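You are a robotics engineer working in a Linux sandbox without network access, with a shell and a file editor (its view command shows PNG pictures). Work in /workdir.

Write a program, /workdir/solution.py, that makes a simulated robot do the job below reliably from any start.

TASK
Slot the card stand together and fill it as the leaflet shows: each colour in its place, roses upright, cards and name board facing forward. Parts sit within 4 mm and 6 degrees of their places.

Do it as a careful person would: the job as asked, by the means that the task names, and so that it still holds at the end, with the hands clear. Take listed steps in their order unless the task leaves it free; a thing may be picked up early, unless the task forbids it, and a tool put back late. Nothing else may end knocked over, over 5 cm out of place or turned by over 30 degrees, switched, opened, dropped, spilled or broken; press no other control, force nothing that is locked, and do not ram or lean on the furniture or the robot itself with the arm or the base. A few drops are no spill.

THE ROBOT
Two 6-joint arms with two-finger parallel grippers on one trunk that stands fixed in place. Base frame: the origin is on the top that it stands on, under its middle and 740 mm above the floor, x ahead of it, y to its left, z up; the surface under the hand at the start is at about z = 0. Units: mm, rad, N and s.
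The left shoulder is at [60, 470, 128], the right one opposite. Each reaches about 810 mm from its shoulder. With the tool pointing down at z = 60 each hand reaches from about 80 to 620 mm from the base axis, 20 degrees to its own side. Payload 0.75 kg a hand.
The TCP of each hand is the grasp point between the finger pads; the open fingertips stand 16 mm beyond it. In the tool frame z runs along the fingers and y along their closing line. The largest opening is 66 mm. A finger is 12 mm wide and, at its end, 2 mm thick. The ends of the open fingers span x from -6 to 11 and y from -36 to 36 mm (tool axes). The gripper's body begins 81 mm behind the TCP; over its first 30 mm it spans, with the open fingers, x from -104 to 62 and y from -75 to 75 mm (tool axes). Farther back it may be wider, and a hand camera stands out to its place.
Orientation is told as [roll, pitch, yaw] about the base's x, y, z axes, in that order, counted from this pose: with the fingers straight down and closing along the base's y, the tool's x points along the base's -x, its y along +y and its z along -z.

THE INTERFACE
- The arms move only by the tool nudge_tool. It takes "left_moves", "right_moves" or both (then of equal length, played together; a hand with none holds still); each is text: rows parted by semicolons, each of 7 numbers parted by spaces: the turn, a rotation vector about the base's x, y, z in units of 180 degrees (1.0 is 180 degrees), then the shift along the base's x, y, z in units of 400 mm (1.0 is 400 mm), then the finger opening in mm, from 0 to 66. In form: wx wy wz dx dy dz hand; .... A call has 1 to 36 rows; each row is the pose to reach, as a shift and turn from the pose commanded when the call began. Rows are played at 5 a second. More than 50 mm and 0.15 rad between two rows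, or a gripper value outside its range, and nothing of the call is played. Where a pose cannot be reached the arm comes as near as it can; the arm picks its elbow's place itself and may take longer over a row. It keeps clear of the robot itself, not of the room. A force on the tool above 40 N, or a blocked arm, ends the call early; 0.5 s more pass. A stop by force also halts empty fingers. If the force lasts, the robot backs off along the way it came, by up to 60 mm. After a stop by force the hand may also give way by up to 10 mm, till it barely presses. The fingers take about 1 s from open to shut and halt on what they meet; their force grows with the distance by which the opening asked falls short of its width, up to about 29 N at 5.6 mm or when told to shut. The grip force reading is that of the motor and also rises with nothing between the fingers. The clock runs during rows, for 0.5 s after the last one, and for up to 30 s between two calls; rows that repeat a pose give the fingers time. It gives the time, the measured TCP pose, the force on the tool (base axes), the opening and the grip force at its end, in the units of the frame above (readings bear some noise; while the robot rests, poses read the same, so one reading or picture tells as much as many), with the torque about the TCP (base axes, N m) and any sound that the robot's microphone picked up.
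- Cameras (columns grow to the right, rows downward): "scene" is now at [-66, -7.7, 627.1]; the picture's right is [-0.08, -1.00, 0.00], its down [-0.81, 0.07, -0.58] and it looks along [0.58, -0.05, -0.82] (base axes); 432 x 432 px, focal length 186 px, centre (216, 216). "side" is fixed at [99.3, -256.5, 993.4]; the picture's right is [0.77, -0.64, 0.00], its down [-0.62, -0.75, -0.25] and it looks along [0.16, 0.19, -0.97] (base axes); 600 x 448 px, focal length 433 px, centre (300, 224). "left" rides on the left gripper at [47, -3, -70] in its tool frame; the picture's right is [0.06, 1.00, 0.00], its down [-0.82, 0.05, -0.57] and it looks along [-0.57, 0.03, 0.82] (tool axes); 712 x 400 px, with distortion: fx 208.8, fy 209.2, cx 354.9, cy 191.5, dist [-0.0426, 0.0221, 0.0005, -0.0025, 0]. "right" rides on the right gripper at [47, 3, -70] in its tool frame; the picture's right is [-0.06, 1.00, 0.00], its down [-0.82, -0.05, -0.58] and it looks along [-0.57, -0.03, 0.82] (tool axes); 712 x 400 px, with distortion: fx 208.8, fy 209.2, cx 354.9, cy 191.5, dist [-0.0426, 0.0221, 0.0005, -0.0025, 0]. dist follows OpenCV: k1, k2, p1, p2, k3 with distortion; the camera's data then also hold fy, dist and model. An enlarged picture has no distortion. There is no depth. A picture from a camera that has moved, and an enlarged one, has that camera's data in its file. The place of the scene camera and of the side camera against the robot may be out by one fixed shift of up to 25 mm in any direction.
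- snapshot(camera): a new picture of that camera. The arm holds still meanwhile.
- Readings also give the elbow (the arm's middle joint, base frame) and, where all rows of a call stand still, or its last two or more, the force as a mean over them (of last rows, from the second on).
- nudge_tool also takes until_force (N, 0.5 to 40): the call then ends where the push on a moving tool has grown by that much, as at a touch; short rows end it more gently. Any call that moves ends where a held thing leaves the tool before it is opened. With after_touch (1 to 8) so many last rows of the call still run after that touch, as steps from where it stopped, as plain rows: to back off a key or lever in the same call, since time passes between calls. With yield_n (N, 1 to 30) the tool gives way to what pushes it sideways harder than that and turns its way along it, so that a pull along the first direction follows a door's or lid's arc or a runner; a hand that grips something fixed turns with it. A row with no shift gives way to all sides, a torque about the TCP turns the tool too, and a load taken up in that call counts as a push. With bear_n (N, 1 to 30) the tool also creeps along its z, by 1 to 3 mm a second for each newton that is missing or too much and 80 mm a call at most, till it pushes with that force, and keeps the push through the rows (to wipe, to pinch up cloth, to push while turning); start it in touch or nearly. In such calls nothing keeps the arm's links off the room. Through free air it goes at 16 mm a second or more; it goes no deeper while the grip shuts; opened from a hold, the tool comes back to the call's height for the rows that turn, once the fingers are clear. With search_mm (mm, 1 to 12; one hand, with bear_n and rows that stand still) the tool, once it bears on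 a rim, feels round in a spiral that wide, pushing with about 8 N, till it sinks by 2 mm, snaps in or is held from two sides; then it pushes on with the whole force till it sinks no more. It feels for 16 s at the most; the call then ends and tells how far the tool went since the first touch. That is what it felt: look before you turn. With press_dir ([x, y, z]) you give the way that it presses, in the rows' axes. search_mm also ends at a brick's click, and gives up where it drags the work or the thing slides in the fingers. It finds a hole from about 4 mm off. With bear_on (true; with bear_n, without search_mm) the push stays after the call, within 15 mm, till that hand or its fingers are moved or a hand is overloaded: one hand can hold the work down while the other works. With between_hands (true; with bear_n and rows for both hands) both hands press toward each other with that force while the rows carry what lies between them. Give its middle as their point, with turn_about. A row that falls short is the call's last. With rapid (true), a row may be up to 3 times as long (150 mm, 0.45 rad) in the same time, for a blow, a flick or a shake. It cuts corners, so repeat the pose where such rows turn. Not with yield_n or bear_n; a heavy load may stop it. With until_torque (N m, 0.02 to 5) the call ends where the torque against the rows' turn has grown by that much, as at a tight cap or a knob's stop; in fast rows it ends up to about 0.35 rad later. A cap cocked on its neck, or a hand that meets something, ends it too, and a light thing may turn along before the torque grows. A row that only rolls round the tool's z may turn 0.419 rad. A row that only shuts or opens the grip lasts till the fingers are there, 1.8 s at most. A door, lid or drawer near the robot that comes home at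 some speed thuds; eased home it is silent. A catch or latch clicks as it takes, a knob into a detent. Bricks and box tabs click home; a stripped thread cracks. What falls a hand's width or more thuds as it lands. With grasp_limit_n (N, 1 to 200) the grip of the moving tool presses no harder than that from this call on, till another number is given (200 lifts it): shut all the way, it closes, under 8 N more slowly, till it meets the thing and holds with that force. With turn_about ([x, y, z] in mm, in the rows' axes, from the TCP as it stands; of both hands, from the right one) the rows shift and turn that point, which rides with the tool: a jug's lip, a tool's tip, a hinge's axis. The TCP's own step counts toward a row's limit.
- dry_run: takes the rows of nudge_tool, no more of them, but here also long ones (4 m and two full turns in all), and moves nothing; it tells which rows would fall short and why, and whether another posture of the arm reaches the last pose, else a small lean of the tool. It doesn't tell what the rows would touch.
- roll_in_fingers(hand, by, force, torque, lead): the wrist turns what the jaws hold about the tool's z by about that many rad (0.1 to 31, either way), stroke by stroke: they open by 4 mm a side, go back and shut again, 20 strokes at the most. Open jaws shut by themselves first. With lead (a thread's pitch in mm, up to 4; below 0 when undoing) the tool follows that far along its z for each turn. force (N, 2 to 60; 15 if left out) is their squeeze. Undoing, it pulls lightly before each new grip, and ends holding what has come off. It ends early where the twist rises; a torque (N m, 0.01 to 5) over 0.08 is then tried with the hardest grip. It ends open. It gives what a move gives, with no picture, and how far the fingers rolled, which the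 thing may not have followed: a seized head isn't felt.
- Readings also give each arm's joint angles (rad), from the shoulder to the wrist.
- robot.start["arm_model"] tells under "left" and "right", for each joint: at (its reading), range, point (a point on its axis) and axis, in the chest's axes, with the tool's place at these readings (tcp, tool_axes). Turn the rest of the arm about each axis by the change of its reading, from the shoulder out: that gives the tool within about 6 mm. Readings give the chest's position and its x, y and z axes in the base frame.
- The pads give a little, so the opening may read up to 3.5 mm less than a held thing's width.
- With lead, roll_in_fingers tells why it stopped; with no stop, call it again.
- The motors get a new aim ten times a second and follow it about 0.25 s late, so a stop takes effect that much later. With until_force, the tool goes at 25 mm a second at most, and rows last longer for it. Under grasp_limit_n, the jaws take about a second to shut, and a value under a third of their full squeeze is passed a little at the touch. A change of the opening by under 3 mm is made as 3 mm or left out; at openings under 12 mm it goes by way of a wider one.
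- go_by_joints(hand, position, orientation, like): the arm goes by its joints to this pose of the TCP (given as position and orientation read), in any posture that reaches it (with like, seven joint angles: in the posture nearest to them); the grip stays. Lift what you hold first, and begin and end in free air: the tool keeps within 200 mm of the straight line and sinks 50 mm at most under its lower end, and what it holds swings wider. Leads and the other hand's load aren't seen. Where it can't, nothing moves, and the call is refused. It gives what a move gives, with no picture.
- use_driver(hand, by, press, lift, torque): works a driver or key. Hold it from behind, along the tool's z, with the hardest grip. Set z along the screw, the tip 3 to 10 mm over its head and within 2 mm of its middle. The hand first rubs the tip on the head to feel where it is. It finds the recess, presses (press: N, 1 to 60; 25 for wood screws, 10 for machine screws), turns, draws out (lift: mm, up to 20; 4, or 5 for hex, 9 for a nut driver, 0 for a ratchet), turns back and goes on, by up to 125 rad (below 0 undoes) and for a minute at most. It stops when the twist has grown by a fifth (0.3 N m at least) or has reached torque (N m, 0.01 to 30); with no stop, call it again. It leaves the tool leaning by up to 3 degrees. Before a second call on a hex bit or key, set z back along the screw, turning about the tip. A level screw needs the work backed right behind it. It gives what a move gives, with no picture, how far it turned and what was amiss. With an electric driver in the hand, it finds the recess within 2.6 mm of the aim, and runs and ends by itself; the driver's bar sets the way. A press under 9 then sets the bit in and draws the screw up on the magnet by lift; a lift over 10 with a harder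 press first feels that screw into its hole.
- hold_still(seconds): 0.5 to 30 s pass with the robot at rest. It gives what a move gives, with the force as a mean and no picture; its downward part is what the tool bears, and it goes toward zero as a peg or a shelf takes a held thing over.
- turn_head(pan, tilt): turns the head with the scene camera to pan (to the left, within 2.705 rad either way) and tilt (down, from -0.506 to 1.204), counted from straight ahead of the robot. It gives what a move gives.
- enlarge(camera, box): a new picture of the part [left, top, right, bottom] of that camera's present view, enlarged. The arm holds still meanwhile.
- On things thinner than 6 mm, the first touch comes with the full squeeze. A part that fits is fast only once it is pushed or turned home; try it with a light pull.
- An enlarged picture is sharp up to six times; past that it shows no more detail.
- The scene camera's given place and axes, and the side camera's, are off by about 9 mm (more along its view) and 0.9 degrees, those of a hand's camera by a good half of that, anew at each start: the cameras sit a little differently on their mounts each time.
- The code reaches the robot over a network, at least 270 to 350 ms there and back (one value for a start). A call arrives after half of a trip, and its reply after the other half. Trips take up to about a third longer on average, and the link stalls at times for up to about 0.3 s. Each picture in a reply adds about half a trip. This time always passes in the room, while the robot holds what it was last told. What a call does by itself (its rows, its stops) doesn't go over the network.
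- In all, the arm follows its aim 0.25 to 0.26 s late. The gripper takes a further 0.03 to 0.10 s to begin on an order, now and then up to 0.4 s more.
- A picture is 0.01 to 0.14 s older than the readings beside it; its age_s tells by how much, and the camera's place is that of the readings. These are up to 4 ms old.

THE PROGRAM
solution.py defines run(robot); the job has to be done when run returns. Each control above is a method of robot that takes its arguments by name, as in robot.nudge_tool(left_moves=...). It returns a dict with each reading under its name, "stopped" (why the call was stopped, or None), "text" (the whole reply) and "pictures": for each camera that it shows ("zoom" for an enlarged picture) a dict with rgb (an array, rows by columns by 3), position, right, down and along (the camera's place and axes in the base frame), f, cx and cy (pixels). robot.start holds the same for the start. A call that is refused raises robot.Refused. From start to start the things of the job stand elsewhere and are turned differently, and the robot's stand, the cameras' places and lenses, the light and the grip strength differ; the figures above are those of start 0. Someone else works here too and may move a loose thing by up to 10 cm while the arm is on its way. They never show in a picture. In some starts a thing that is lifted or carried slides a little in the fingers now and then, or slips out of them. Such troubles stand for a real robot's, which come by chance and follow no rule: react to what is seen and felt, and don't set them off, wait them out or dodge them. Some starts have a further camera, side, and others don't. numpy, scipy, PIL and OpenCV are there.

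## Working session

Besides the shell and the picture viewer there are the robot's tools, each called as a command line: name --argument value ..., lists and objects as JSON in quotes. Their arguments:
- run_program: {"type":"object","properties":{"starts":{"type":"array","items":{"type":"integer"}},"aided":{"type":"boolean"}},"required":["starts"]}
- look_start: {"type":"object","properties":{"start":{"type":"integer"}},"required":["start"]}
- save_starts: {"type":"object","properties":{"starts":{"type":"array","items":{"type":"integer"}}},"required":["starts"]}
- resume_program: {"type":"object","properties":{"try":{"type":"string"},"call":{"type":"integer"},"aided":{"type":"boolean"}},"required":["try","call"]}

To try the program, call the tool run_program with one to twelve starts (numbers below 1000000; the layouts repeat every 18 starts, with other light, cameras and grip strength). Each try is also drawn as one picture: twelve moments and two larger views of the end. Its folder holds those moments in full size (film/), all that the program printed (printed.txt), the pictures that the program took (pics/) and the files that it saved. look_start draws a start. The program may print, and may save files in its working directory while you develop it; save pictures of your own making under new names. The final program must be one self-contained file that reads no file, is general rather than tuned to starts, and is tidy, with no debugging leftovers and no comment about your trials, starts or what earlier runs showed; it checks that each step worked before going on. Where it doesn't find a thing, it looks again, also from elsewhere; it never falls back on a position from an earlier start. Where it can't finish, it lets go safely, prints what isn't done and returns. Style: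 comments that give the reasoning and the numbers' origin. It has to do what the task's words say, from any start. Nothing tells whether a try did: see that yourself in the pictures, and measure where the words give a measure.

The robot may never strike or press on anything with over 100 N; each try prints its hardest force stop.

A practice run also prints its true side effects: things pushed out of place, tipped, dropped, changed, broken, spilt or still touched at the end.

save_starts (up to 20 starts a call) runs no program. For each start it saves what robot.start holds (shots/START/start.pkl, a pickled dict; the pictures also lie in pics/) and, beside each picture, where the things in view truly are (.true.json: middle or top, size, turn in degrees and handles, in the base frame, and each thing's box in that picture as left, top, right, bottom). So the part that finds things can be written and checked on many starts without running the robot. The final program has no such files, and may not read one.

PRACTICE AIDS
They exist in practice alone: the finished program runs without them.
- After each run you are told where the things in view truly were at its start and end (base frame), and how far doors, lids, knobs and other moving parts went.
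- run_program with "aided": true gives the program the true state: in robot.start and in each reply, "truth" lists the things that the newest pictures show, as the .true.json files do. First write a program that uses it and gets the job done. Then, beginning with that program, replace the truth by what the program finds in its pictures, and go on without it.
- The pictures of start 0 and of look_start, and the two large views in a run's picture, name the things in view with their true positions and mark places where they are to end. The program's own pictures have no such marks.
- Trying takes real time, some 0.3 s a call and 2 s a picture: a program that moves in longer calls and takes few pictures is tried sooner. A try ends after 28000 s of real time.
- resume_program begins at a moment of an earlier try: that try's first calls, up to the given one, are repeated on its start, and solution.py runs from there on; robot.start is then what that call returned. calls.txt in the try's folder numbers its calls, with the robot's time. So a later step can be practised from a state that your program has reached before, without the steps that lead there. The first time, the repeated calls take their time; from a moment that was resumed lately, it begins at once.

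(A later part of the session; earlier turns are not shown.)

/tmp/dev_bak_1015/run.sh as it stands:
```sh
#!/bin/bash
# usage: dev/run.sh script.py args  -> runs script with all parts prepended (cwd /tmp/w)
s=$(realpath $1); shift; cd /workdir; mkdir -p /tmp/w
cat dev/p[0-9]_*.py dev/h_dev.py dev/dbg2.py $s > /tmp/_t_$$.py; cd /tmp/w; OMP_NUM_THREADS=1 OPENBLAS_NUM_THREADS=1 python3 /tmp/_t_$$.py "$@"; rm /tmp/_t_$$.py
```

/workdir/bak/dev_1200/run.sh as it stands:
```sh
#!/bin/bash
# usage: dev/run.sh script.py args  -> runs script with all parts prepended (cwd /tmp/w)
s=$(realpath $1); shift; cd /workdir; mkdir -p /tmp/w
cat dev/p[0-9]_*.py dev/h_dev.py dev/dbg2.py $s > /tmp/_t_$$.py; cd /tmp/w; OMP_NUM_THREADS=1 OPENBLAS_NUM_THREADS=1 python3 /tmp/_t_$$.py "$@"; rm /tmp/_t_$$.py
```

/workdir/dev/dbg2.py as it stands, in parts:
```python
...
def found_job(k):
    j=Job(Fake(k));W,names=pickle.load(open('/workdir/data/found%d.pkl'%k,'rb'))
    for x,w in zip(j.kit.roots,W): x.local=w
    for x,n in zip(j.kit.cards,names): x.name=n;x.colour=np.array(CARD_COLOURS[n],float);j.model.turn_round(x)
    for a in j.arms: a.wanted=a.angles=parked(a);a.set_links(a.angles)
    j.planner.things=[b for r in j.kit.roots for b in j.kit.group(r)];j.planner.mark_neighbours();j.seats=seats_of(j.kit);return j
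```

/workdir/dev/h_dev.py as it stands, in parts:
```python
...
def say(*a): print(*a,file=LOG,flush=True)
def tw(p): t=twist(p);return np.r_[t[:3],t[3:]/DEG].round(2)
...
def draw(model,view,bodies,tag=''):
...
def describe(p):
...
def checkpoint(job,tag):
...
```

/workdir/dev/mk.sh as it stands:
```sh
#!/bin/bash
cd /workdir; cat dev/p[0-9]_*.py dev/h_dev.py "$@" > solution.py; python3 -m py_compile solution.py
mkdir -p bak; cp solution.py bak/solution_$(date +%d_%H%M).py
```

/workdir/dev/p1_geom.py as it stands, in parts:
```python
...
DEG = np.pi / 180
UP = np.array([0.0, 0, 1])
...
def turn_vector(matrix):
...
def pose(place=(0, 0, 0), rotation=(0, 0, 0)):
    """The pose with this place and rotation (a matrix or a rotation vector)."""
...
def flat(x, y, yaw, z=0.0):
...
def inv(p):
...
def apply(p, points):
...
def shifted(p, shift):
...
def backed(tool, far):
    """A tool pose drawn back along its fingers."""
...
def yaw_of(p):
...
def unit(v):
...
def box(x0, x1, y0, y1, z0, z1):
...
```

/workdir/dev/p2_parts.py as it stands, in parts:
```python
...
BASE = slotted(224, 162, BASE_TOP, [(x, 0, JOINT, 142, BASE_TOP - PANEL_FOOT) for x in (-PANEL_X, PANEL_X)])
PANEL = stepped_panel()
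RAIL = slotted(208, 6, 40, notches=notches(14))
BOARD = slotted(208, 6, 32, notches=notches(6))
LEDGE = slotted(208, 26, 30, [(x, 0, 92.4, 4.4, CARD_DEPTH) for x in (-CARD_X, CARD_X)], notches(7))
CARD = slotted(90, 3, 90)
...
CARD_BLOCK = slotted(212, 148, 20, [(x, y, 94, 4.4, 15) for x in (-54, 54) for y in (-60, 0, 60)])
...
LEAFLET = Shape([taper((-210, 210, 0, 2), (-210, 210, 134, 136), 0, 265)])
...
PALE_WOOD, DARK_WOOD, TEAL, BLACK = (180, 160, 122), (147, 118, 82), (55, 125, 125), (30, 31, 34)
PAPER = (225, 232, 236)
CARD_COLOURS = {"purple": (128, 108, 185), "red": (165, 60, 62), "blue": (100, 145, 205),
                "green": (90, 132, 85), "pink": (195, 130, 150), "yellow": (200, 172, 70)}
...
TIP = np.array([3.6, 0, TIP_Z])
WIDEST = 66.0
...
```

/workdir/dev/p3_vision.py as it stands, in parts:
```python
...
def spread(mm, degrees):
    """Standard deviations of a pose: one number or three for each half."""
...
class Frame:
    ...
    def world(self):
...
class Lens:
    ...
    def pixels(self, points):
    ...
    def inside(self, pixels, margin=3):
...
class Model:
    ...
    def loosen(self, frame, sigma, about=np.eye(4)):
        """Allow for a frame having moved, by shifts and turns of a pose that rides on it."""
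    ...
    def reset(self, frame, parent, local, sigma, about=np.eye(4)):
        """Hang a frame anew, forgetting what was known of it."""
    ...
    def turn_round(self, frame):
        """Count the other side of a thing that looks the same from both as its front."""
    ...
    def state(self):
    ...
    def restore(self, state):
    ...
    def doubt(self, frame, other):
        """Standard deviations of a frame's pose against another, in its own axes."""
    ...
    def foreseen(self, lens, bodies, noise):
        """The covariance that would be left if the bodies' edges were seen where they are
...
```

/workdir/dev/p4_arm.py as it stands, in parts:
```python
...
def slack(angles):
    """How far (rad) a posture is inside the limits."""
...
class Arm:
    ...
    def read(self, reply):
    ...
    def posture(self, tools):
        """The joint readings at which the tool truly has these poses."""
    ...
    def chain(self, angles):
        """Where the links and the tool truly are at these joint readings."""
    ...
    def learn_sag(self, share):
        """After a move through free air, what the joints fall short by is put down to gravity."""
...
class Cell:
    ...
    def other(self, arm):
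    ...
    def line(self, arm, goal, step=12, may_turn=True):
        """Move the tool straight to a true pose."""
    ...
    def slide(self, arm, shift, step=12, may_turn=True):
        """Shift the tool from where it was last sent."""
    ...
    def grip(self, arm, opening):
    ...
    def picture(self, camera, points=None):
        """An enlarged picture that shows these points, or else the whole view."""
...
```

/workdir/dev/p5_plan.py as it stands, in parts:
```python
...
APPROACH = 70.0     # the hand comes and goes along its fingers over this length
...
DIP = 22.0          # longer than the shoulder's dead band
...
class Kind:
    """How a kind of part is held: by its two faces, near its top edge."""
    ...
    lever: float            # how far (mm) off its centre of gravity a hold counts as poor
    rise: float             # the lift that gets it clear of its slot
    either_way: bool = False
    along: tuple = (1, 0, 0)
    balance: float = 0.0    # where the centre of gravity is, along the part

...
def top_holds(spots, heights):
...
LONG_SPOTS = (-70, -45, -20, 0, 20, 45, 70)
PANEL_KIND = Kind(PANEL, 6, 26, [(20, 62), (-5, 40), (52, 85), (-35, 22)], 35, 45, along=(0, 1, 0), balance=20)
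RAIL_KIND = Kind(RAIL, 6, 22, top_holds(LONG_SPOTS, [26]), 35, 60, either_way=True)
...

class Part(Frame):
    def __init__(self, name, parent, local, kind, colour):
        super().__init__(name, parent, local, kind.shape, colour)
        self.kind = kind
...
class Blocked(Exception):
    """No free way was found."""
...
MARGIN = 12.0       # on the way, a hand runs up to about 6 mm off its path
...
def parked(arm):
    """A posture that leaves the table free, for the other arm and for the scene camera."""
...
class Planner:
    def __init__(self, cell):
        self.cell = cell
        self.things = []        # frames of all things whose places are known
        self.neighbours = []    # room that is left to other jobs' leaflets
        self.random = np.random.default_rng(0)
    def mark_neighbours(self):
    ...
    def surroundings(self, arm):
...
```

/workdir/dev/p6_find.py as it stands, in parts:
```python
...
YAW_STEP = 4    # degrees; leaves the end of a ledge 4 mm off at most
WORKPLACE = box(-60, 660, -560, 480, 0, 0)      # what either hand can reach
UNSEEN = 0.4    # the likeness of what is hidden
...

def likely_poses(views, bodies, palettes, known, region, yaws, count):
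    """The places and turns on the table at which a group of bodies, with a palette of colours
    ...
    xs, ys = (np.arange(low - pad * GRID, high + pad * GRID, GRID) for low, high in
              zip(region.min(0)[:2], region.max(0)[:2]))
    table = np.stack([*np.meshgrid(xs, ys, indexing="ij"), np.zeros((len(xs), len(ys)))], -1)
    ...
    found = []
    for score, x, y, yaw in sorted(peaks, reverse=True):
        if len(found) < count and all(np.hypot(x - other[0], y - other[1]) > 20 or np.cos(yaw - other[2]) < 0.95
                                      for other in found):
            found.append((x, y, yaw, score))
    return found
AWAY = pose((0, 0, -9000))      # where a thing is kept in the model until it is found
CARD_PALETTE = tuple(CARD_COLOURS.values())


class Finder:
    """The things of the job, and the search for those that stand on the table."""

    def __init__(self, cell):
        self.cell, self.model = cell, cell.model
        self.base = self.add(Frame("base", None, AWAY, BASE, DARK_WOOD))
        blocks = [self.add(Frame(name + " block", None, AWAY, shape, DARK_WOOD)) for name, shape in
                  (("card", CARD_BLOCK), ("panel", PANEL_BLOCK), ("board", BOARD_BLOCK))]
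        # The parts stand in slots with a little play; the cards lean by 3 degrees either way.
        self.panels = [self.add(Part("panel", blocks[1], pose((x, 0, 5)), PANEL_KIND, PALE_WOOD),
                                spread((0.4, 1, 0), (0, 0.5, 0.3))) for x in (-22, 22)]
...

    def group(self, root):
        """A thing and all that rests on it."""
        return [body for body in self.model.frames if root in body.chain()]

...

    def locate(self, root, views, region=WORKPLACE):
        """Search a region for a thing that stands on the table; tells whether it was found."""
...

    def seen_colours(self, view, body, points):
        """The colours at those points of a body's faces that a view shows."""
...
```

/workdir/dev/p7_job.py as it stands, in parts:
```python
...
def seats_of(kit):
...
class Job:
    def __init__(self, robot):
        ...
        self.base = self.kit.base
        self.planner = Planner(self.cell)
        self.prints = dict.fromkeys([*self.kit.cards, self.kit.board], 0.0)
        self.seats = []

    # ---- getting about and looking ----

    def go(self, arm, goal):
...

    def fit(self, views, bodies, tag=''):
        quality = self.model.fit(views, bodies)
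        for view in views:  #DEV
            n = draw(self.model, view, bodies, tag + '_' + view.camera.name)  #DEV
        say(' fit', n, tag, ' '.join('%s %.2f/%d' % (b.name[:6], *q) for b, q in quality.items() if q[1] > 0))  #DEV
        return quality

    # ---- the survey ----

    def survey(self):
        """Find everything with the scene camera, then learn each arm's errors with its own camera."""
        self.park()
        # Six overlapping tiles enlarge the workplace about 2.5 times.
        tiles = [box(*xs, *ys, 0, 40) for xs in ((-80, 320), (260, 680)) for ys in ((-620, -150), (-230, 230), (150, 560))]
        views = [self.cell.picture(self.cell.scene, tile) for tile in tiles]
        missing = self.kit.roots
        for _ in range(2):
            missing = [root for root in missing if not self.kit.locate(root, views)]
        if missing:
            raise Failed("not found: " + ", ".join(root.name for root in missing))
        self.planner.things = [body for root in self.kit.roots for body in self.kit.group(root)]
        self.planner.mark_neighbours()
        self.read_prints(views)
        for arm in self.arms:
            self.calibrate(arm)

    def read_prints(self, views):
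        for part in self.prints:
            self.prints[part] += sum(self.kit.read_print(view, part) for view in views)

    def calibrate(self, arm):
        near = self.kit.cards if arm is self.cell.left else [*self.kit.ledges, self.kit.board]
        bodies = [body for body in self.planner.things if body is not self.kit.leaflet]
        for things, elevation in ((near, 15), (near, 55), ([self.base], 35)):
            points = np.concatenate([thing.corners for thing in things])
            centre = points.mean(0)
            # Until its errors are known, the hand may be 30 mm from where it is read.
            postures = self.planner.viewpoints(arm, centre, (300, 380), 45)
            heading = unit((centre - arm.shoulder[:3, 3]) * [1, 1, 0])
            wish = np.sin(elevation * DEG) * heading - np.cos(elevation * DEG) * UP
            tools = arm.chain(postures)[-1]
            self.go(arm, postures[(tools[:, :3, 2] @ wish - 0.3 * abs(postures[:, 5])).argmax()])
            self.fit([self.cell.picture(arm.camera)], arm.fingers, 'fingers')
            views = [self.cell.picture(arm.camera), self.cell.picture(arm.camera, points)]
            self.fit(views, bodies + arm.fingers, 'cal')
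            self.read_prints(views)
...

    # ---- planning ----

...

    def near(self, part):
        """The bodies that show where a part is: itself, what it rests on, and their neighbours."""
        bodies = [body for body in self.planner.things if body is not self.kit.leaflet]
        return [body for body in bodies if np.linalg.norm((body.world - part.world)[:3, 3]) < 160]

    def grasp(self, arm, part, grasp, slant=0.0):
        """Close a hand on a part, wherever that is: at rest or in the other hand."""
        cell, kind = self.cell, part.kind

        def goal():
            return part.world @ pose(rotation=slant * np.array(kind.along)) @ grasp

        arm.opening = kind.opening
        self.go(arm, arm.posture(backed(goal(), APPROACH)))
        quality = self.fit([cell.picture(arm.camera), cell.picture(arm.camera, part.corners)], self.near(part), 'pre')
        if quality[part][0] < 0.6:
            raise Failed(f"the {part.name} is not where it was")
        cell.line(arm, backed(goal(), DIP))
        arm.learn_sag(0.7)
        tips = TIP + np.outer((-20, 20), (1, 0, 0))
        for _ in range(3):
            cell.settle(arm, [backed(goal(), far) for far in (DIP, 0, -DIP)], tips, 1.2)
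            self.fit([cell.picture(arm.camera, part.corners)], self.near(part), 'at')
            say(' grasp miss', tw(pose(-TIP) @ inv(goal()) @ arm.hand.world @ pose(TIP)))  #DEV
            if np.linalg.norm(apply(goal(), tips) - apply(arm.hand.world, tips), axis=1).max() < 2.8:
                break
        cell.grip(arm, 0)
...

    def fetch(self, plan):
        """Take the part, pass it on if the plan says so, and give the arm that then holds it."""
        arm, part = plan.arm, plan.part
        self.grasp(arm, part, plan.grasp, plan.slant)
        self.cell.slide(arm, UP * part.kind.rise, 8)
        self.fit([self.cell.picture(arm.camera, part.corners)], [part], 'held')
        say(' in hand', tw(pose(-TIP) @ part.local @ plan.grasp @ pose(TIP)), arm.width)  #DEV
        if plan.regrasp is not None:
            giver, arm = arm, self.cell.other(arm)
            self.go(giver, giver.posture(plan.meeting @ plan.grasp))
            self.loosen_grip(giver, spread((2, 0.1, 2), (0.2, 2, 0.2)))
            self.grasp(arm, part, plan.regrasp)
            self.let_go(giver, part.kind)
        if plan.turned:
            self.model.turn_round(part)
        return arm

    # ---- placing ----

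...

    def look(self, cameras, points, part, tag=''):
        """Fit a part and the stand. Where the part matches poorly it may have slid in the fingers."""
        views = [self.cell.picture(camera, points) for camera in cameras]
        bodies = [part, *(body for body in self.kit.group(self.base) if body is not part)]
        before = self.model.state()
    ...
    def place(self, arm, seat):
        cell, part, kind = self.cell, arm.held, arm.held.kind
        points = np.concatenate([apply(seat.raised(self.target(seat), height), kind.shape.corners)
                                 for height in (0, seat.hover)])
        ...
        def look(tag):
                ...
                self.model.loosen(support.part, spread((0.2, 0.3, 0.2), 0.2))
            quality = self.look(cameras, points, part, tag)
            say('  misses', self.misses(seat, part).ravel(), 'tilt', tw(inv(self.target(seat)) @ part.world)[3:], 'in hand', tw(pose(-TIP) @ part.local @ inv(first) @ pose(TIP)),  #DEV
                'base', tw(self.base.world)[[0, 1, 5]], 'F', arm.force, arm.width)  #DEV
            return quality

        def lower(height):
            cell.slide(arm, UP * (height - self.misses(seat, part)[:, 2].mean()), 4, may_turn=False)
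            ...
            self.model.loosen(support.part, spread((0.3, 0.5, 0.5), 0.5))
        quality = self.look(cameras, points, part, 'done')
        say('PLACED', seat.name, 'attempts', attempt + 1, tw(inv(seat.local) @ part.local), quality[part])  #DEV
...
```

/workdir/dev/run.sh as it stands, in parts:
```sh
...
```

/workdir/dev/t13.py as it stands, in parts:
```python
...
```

```bash
cd /workdir/dev; python3 - <<'E'
def sub(f,a,b,n=1):
    s=open(f).read();assert s.count(a)>=1,(f,a);assert n!=1 or s.count(a)==1,(f,a,s.count(a));open(f,'w').write(s.replace(a,b))
def cut(f,a,b,new):
    s=open(f).read();i=s.index(a);j=s.index(b,i) if b else len(s);open(f,'w').write(s[:i]+new+s[j:])
f='p5_plan.py'
sub(f,'''    rise: float             # the lift that gets it clear of its slot
''','''    rise: float             # the lift that gets it clear of its slot
    play: np.ndarray        # how loosely it stands in a slot
''')
cut(f,"PANEL_KIND =","\n\nclass Part",'''LONG_PLAY = spread((1.5, 0.4, 0), (1, 0, 0.3))
PANEL_KIND = Kind(PANEL, 6, 26, [(20, 62), (-5, 40), (52, 85), (-35, 22)], 35, 45, spread((0.4, 1, 0), (0, 0.5, 0.3)),
                  along=(0, 1, 0), balance=20)
RAIL_KIND = Kind(RAIL, 6, 22, top_holds(LONG_SPOTS, [26]), 35, 60, LONG_PLAY, either_way=True)
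BOARD_KIND = Kind(BOARD, 6, 22, top_holds(LONG_SPOTS, [24]), 35, 60, LONG_PLAY)
LEDGE_KIND = Kind(LEDGE, 26, 44, top_holds(LONG_SPOTS, [21]), 28, 60, LONG_PLAY / 2, either_way=True)
CARD_KIND = Kind(CARD, 3, 24, top_holds((-34, -17, 0, 17, 34), [77, 81]), 60, 45, spread((1, 0.5, 0), (3, 0, 0.3)))
''')
sub(f,'''    def __init__(self, cell):
        self.cell = cell
        self.things = []        # frames of all things whose places are known
''','''    def __init__(self, cell, things):
        self.cell, self.things = cell, things
''')
f='p6_find.py'
cut(f,"        # The parts stand in slots with","    def group(",'''        self.panels = [self.add(Part("panel", blocks[1], pose((x, 0, 5)), PANEL_KIND, PALE_WOOD)) for x in (-22, 22)]
        self.cards = [self.add(Part("card", blocks[0], pose((x, y, 5)), CARD_KIND, BLACK))
                      for x in (-54, 54) for y in (-60, 0, 60)]
        self.board = self.add(Part("name board", blocks[2], pose((0, -21, 5)), BOARD_KIND, TEAL))
        self.rail = self.add(Part("back rail", blocks[2], pose((0, 21, 5)), RAIL_KIND, PALE_WOOD))
        self.ledges = [self.add(Part("ledge", None, AWAY, LEDGE_KIND, PALE_WOOD)) for _ in range(3)]
        self.leaflet = self.add(Frame("leaflet", None, AWAY, LEAFLET, PAPER))

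    def add(self, frame):
        self.things.append(frame)
        return self.model.add(frame, frame.kind.play if frame.parent else spread(0, 0))

    @property
    def roots(self):
        """What stands on the table itself. The plainest to see come first: they correct
        the camera's pose and account for clutter."""
        return [thing for thing in self.things if thing.parent is None]

''')
sub(f,'''        self.cell, self.model = cell, cell.model
''','''        self.cell, self.model, self.things = cell, cell.model, []
''')
sub(f,"for body in self.model.frames if root in body.chain()]","for body in self.things if root in body.chain()]")
cut(f,"    def locate(","    def seen_colours",'''    def locate(self, root, views):
        """Search the workplace for a thing that stands on the table; tells whether it was found."""
        model, bodies = self.model, self.group(root)
        lost = model.state()
        known = np.concatenate([apply(body.world, body.shape.solid) for body in model.frames
                                if body.shape is not None and body not in bodies and not is_away(body)])
        unread = is_away(root) and root.shape is CARD_BLOCK
        if root is self.leaflet:
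            yaws = (-130, -50)      # it faces the robot
        elif not is_away(root):
            yaws = yaw_of(root.world) / DEG + np.array([-80, 81])   # its front is to stay its front
        else:
            yaws = (0, 180) if root.shape in (BASE, LEDGE, CARD_BLOCK) else (0, 360)
        guesses = likely_poses(views, bodies, [self.palette(body) for body in bodies], known, yaws, 14)
        if not is_away(root):
            guesses.insert(0, (*root.world[:2, 3], yaw_of(root.world)))
        best = (0.0, lost)
        for rank, guess in enumerate(guesses):
            model.restore(lost)
            model.reset(root, None, flat(*guess), spread((60, 60, 0), (0, 0, 3)))
            # The place found holds against the cameras, whose own poses may be far more in doubt.
            seeing = [view for view in views if view.inside(view.pixels(root.corners)).any()]
            for view in seeing:
                model.covariance = model.foreseen(view, [root], 40)
            if unread and seeing:
                # The edges are told by their colours, and the colours are read between the edges.
                guessed = model.state()
                self.read_colours(seeing)
                model.fit(seeing, bodies)
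                self.read_colours(seeing)
                model.restore(guessed)
            share = matching(model.fit(seeing, bodies), bodies)
            say('  try', root.name, np.round(guess[:2]), int(guess[2] / DEG), '->', tw(root.world)[[0, 1, 5]], round(share, 2))  #DEV
            best = max(best, (share, model.state()), key=lambda item: item[0])
            if best[0] > (0.7 if rank > 4 else 0.9):
                break
        model.restore(best[1] if best[0] > 0.6 else lost)
        if unread and best[0] > 0.6:
            self.read_colours(views)
        return best[0] > 0.6

''')
sub(f,"known, region, yaws, count","known, yaws, count")
sub(f,"zip(region.min(0)[:2], region.max(0)[:2]))","WORKPLACE)")
sub(f,"WORKPLACE = box(-60, 660, -560, 480, 0, 0)      # what either hand can reach","WORKPLACE = ((-60, 660), (-560, 480))   # what either hand can reach")
sub(f,"    for score, x, y, yaw in sorted(peaks, reverse=True):","    for _, x, y, yaw in sorted(peaks, reverse=True):")
sub(f,"found.append((x, y, yaw, score))","found.append((x, y, yaw))")
sub(f,'''CARD_PALETTE = tuple(CARD_COLOURS.values())

''','''CARD_PALETTE = tuple(CARD_COLOURS.values())


def is_away(body):
    return body.world[2, 3] < -999


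def matching(quality, bodies):
    """The share of these bodies' edges that a fit has found. Right fits give 0.7 to 1, wrong ones under 0.55."""
    shares, counts = np.array([quality[body] for body in bodies]).T
    return shares @ counts / (counts.sum() + 3)

''')
f='p7_job.py'
sub(f,"Planner(self.cell)","Planner(self.cell, self.kit.things)")
sub(f,'''        self.seats = []

''','''        self.seats = []
        self.setbacks = 0       # in the step at hand

''')
cut(f,"    def fit(self","    def calibrate",'''    def fit(self, views, bodies, tag=''):
        quality = self.model.fit(views, bodies)
        for view in views:  #DEV
            n = draw(self.model, view, bodies, tag + '_' + view.camera.name)  #DEV
        say(' fit', n, tag, ' '.join('%s %.2f/%d' % (b.name[:6], *q) for b, q in quality.items() if q[1] > 0))  #DEV
        return quality

    def look_from(self, arm, centre, elevation):
        """Turn a hand's camera on a point from well off, at about this angle to the vertical."""
        # Until its errors are known, the hand may be 30 mm from where it is read.
        postures = self.planner.viewpoints(arm, centre, (300, 380), 45)
        if not len(postures):
            raise Blocked("no place to look from")
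        heading = unit((centre - arm.shoulder[:3, 3]) * [1, 1, 0])
        wish = np.sin(elevation * DEG) * heading - np.cos(elevation * DEG) * UP
        tools = arm.chain(postures)[-1]
        self.go(arm, postures[(tools[:, :3, 2] @ wish - 0.3 * abs(postures[:, 5])).argmax()])

    # ---- the survey ----

    def search(self, missing):
        """Find things with the scene camera, and failing that with the hands' cameras."""
        self.park()
        # Six overlapping tiles enlarge the workplace about 2.5 times.
        tiles = [box(*xs, *ys, 0, 40) for xs in ((-80, 320), (260, 680)) for ys in ((-620, -150), (-230, 230), (150, 560))]
        views = [self.cell.picture(self.cell.scene, tile) for tile in tiles]
        for _ in range(2):
            missing = [root for root in missing if not self.kit.locate(root, views)]
        self.read_prints(views)
        for x, arm in itertools.product((330, 170), self.arms):
            if missing and arm.held is None:
                centre = np.array([x, 200 * arm.side, 80])
                self.look_from(arm, centre, 15)
                views = [self.cell.picture(arm.camera, box(-size, size, -size, size, -80, 0) + centre) for size in (400, 170)]
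                missing = [root for root in missing if not self.kit.locate(root, views)]
                self.go(arm, parked(arm))
        if missing:
            raise Failed("not found: " + ", ".join(root.name for root in missing))

    def read_prints(self, views):
        """Gather what shows of the cards' and the board's faces; the side with the print counts as the front."""
        for part in self.prints:
            self.prints[part] += sum(self.kit.read_print(view, part) for view in views)
            if self.prints[part] < 0:
                self.prints[part] *= -1
                self.model.turn_round(part)

''')
cut(f,"    def calibrate","    # ---- planning",'''    def calibrate(self, arm):
        """Learn an arm's errors from what its own camera sees in three postures."""
        near = self.kit.cards if arm is self.cell.left else [*self.kit.ledges, self.kit.board]
        bodies = [body for body in self.kit.things if body is not self.kit.leaflet]
        for things, elevation in ((near, 15), (near, 55), ([self.base], 35)):
            points = np.concatenate([thing.corners for thing in things])
            self.look_from(arm, points.mean(0), elevation)
            self.fit([self.cell.picture(arm.camera)], arm.fingers, 'fingers')
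            views = [self.cell.picture(arm.camera), self.cell.picture(arm.camera, points)]
            self.fit(views, bodies + arm.fingers, 'cal')
            self.read_prints(views)
        say(arm.name, arm.zero_errors / DEG, tw(inv(arm.shoulder) @ arm.mount.local), tw(inv(arm.lens) @ arm.camera.local))  #DEV
        self.go(arm, parked(arm))

''')
cut(f,"    def near(","    def grasp(",'''    def near(self, part):
        """The bodies that show where a part is: itself, what it rests on, and their neighbours."""
        bodies = [body for body in self.kit.things if body is not self.kit.leaflet]
        return [body for body in bodies if np.linalg.norm((body.world - part.world)[:3, 3]) < 160]

    def unsettle(self, bodies):
        """Allow for things having been nudged, as they are when a neighbour is taken."""
        for body in bodies:
            holder = next((arm for arm in self.arms if arm.held is body), None)
            if holder:
                self.loosen_grip(holder, spread((2, 0.1, 2), (0.2, 2, 0.2)))
            else:
                self.model.loosen(body, body.kind.play if body.parent else spread((2.5, 2.5, 0), (0, 0, 1.2)))

    def confirm(self, views, part, least, tag=''):
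        """Fit a part and its neighbours; it has to be about where it is expected."""
        before, bodies = self.model.state(), self.near(part)
        quality = self.model.fit(views, bodies, [bodies, [part]])
        for view in views:  #DEV
            n = draw(self.model, view, bodies, tag + '_' + view.camera.name)  #DEV
        say(' fit', n, tag, ' '.join('%s %.2f/%d' % ('*' * (b is part) + b.name[:6], *q) for b, q in quality.items() if q[1] > 0))  #DEV
        if quality[part][0] < least:
            self.model.restore(before)
            raise Failed(f"the {part.name} is not where it was")

''')
cut(f,"        quality = self.fit([cell.picture(arm.camera), cell","        arm.learn_sag(0.7)",'''        expected = goal()
        self.unsettle(self.near(part))
        # A part that was moved along its length still matches in part. After a fresh search, less will do.
        least = 0.55 if self.setbacks or kind is PANEL_KIND else 0.78
        self.confirm([cell.picture(arm.camera), cell.picture(arm.camera, part.corners)], part, least, 'pre')
        say(' moved', tw(inv(expected) @ goal()))  #DEV
        if np.linalg.norm((goal() - expected)[:3, 3]) > 4:
            cell.line(arm, backed(goal(), APPROACH))
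        cell.line(arm, backed(goal(), DIP))
''')
sub(f,"            self.fit([cell.picture(arm.camera, part.corners)], self.near(part), 'at')\n","            self.unsettle([part])\n            self.confirm([cell.picture(arm.camera, part.corners)], part, 0.45, 'at')\n")
cut(f,"    def fetch(","    # ---- placing",'''    def fetch(self, plan):
        """Take the part, pass it on if the plan says so, and give the arm that then holds it."""
        arm, part = plan.arm, plan.part
        if arm.held is None:
            self.grasp(arm, part, plan.grasp, plan.slant)
            self.cell.slide(arm, UP * part.kind.rise, 8)
            self.look([arm.camera], part.corners, part, [], 'held')
            say(' in hand', tw(pose(-TIP) @ part.local @ plan.grasp @ pose(TIP)), arm.width)  #DEV
        if plan.regrasp is not None:
            giver, arm = arm, self.cell.other(arm)
            self.go(giver, giver.posture(plan.meeting @ plan.grasp))
            self.grasp(arm, part, plan.regrasp)
            self.let_go(giver, part.kind)
        if plan.turned:
            self.model.turn_round(part)
        return arm

''')
sub(f,'''    def look(self, cameras, points, part, tag=''):
        """Fit a part and the stand. Where the part matches poorly it may have slid in the fingers."""
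''','''    def look(self, cameras, points, part, others, tag=''):
        """Fit a part and other bodies. Where the part matches poorly it may have slid in the fingers."""
''')
sub(f,"*(body for body in self.kit.group(self.base) if body is not part)]","*(body for body in others if body is not part)]")
sub(f,"            quality = self.look(cameras, points, part, tag)\n","            quality = self.look(cameras, points, part, stand, tag)\n")
sub(f,'''F', arm.force, arm.width)  #DEV
            return quality
''','''F', arm.force, arm.width)  #DEV
            if min(matching(quality, stand), matching(quality, [part])) < 0.5:
                raise Failed(f"the {seat.name} and the stand are not seen where they should be")
''')
sub(f,"        cell, part, kind = self.cell, arm.held, arm.held.kind\n","        cell, part, kind, stand = self.cell, arm.held, arm.held.kind, self.kit.group(self.base)\n")
cut(f,"        quality = self.look(cameras, points, part, 'done')",None,'''        quality = self.look(cameras, points, part, stand, 'done')
        say('PLACED', seat.name, 'attempts', attempt + 1, tw(inv(seat.local) @ part.local), quality[part])  #DEV
        print(seat.name, attempt + 1, tw(inv(seat.local) @ part.local).round(1), flush=True)  #DEV
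        if matching(quality, [part]) < 0.5 or not self.seated(seat, part):
            raise Failed(f"the {seat.name} does not sit right")
        seat.part = part

    def seated(self, seat, part):
        """The task allows 4 mm and 6 degrees; the pictures tell to within about 1 mm."""
        feet = apply(inv(self.place_of(seat)) @ part.world, part.kind.feet) - part.kind.feet
        turned = np.linalg.norm(turn_vector(inv(seat.local) @ part.local))
        return np.linalg.norm(feet, axis=1).max() < 3 and turned < 5.5 * DEG

    def fill(self, seat):
        """One step of the leaflet, from wherever an earlier go at it has left the part."""
        plan = self.choose(seat)
        say('=====', seat.name, describe(plan), time.process_time())  #DEV
        arm = self.fetch(plan)
        seat.parts = [plan.part]
        self.place(arm, seat)

    # ---- setbacks ----

    def withdraw(self, arm):
        """Get a hand out from among the things: straight up with a load, back along the fingers without."""
        if arm.held and (arm.held.parent is not arm.hand or arm.width < arm.held.kind.thickness / 3):
            if arm.held.parent is arm.hand:
                say('LOST', arm.held.name, tw(arm.held.world))  #DEV
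                self.model.reset(arm.held, None, AWAY, spread(0, 0))
            arm.held = None
        if arm.held is None:
            self.cell.grip(arm, max(arm.opening, arm.width + 8) if arm.opening < WIDEST - 8 else WIDEST)
        if self.planner.room(arm, arm.angles[None], arm.width, self.planner.surroundings(arm), arm.load)[0] < MARGIN:
            tool = arm.chain(arm.wanted)[-1]
            ways = np.array([shifted(tool, UP * far) if arm.held else backed(tool, far) for far in (APPROACH, 45, 20)])
            for goal in ways[slack(arm.posture(ways)) > -0.05][:1]:
                self.cell.line(arm, goal, 8)

    def recover(self):
        """Draw back, and see afresh where everything is."""
        for arm in sorted(self.arms, key=lambda arm: arm.held is not None):
            self.withdraw(arm)
        self.search(self.kit.roots)

    # ---- the whole ----

    def prepare(self):
        self.search(self.kit.roots)
        self.planner.mark_neighbours()
        for arm in self.arms:
            self.calibrate(arm)
        say(np.round(list(self.prints.values()), 1))  #DEV
        self.seats = seats_of(self.kit)
        self.choose_front()

    def work(self):
        if not self.seats:
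            self.prepare()
        for seat in self.seats:
            self.setbacks = 0
            while seat.part is None:
                try:
                    checkpoint(self, seat.name)  #DEV
                    if self.setbacks:
                        self.recover()
                    self.fill(seat)
                except (Failed, Stopped, Blocked) as trouble:
                    say('SETBACK', repr(trouble))  #DEV
                    print('SETBACK', seat.name, repr(trouble)[:150])  #DEV
                    self.setbacks += 1
                    if self.setbacks > 2:
                        raise
        self.park()


def run(robot):
    Job(robot).work()
''')
sub('dbg2.py',"j.planner.things=[b for r in j.kit.roots for b in j.kit.group(r)];","")
E
sed -i 's/for x,w in zip(j.kit.roots,W)/for x,w in zip(list(j.kit.roots),W)/' dbg2.py; cat t12.py; ./run.sh t13.py 5; ./mk.sh
```

```text
for k in map(int,sys.argv[1:]):
    LOG=open('log%d.txt'%k,'w')
    r=Fake(k);c=Cell(r);B,kit=scene_from_truth(Model(),r.start['truth']);P,T=survey(k);vs=[View(p,c.scene,c.gains[c.scene]) for p in P[1:7]]
    for a in c.arms: a.set_links(parked(a))
    f=Finder(c);t0=time.process_time();ok=[f.locate(x,vs) for x in f.roots];out=[]
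    ref=B['base'].world;own=f.base.world
    if np.cos(yaw_of(ref)-yaw_of(own))<0: own=own@flat(0,0,np.pi)
    A=ref@inv(own)
    for x,ts,sym in zip(f.roots[1:],[['cb'],['pb'],['bb']]+[['ledge0','ledge1','ledge2']]*3+[['leaf']],[180,360,360,180,180,180,360]):
        if ts==['leaf']:
            if leaf_truth(k) is None: out.append('leaf '+str(tw(A@x.world)[[0,1,5]].round()));continue
            B['leaf']=Frame('',None,leaf_truth(k))
        w=A@x.world;e=min((np.linalg.norm((w-B[t].world)[:3,3]),abs((np.degrees(yaw_of(w)-yaw_of(B[t].world))+sym/2)%sym-sym/2)) for t in ts)
        out.append('%s %d/%d'%(x.name[:3],*e))
    [f.read_print(v,p) for v in vs for p in f.cards+[f.board]]
    pickle.dump(([A@x.world for x in f.roots],[x.name for x in f.cards]),open('/workdir/data/found%d.pkl'%k,'wb'))
    print(k,'%.0fs'%(time.process_time()-t0),''.join('+' if o else '-' for o in ok),' | '.join(out),''.join(x.name[:2] for x in f.cards))
5 8s front [-1.  0.] [26.7 19.8] right panel l 9.6 20/62/-30s>52/85/20@[ 280 -110   51] | green card l 2.7 -34/77/-30 | yellow card l 4.3 -17/77/-20>34/77/30@[280 110  65]
```

```bash
cd /workdir/dev; sed -i 's/^    pickle.dump.*//' t12.py; (./run.sh t12.py 0 7 & ./run.sh t12.py 3 15; wait)
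```

```text
3 12s ++++++++ car 1/0 | pan 3/0 | boa 2/0 | led 2/1 | led 1/0 | led 2/0 | leaf [ 536. -182.  -92.] grpiblyerepu
15 11s ++++++++ car 1/0 | pan 0/0 | boa 1/0 | led 2/0 | led 2/0 | led 2/0 | leaf [ 539. -234.  -95.] grpiblyerepu
0 12s ++++++++ car 2/0 | pan 1/0 | boa 0/0 | led 0/0 | led 1/0 | led 1/0 | leaf [ 535. -147.  -94.] grpiblyerepu
7 14s ++++++++ car 2/0 | pan 3/0 | boa 3/0 | led 2/0 | led 2/0 | led 2/0 | leaf [535. -80. -87.] grpiblyerepu
```

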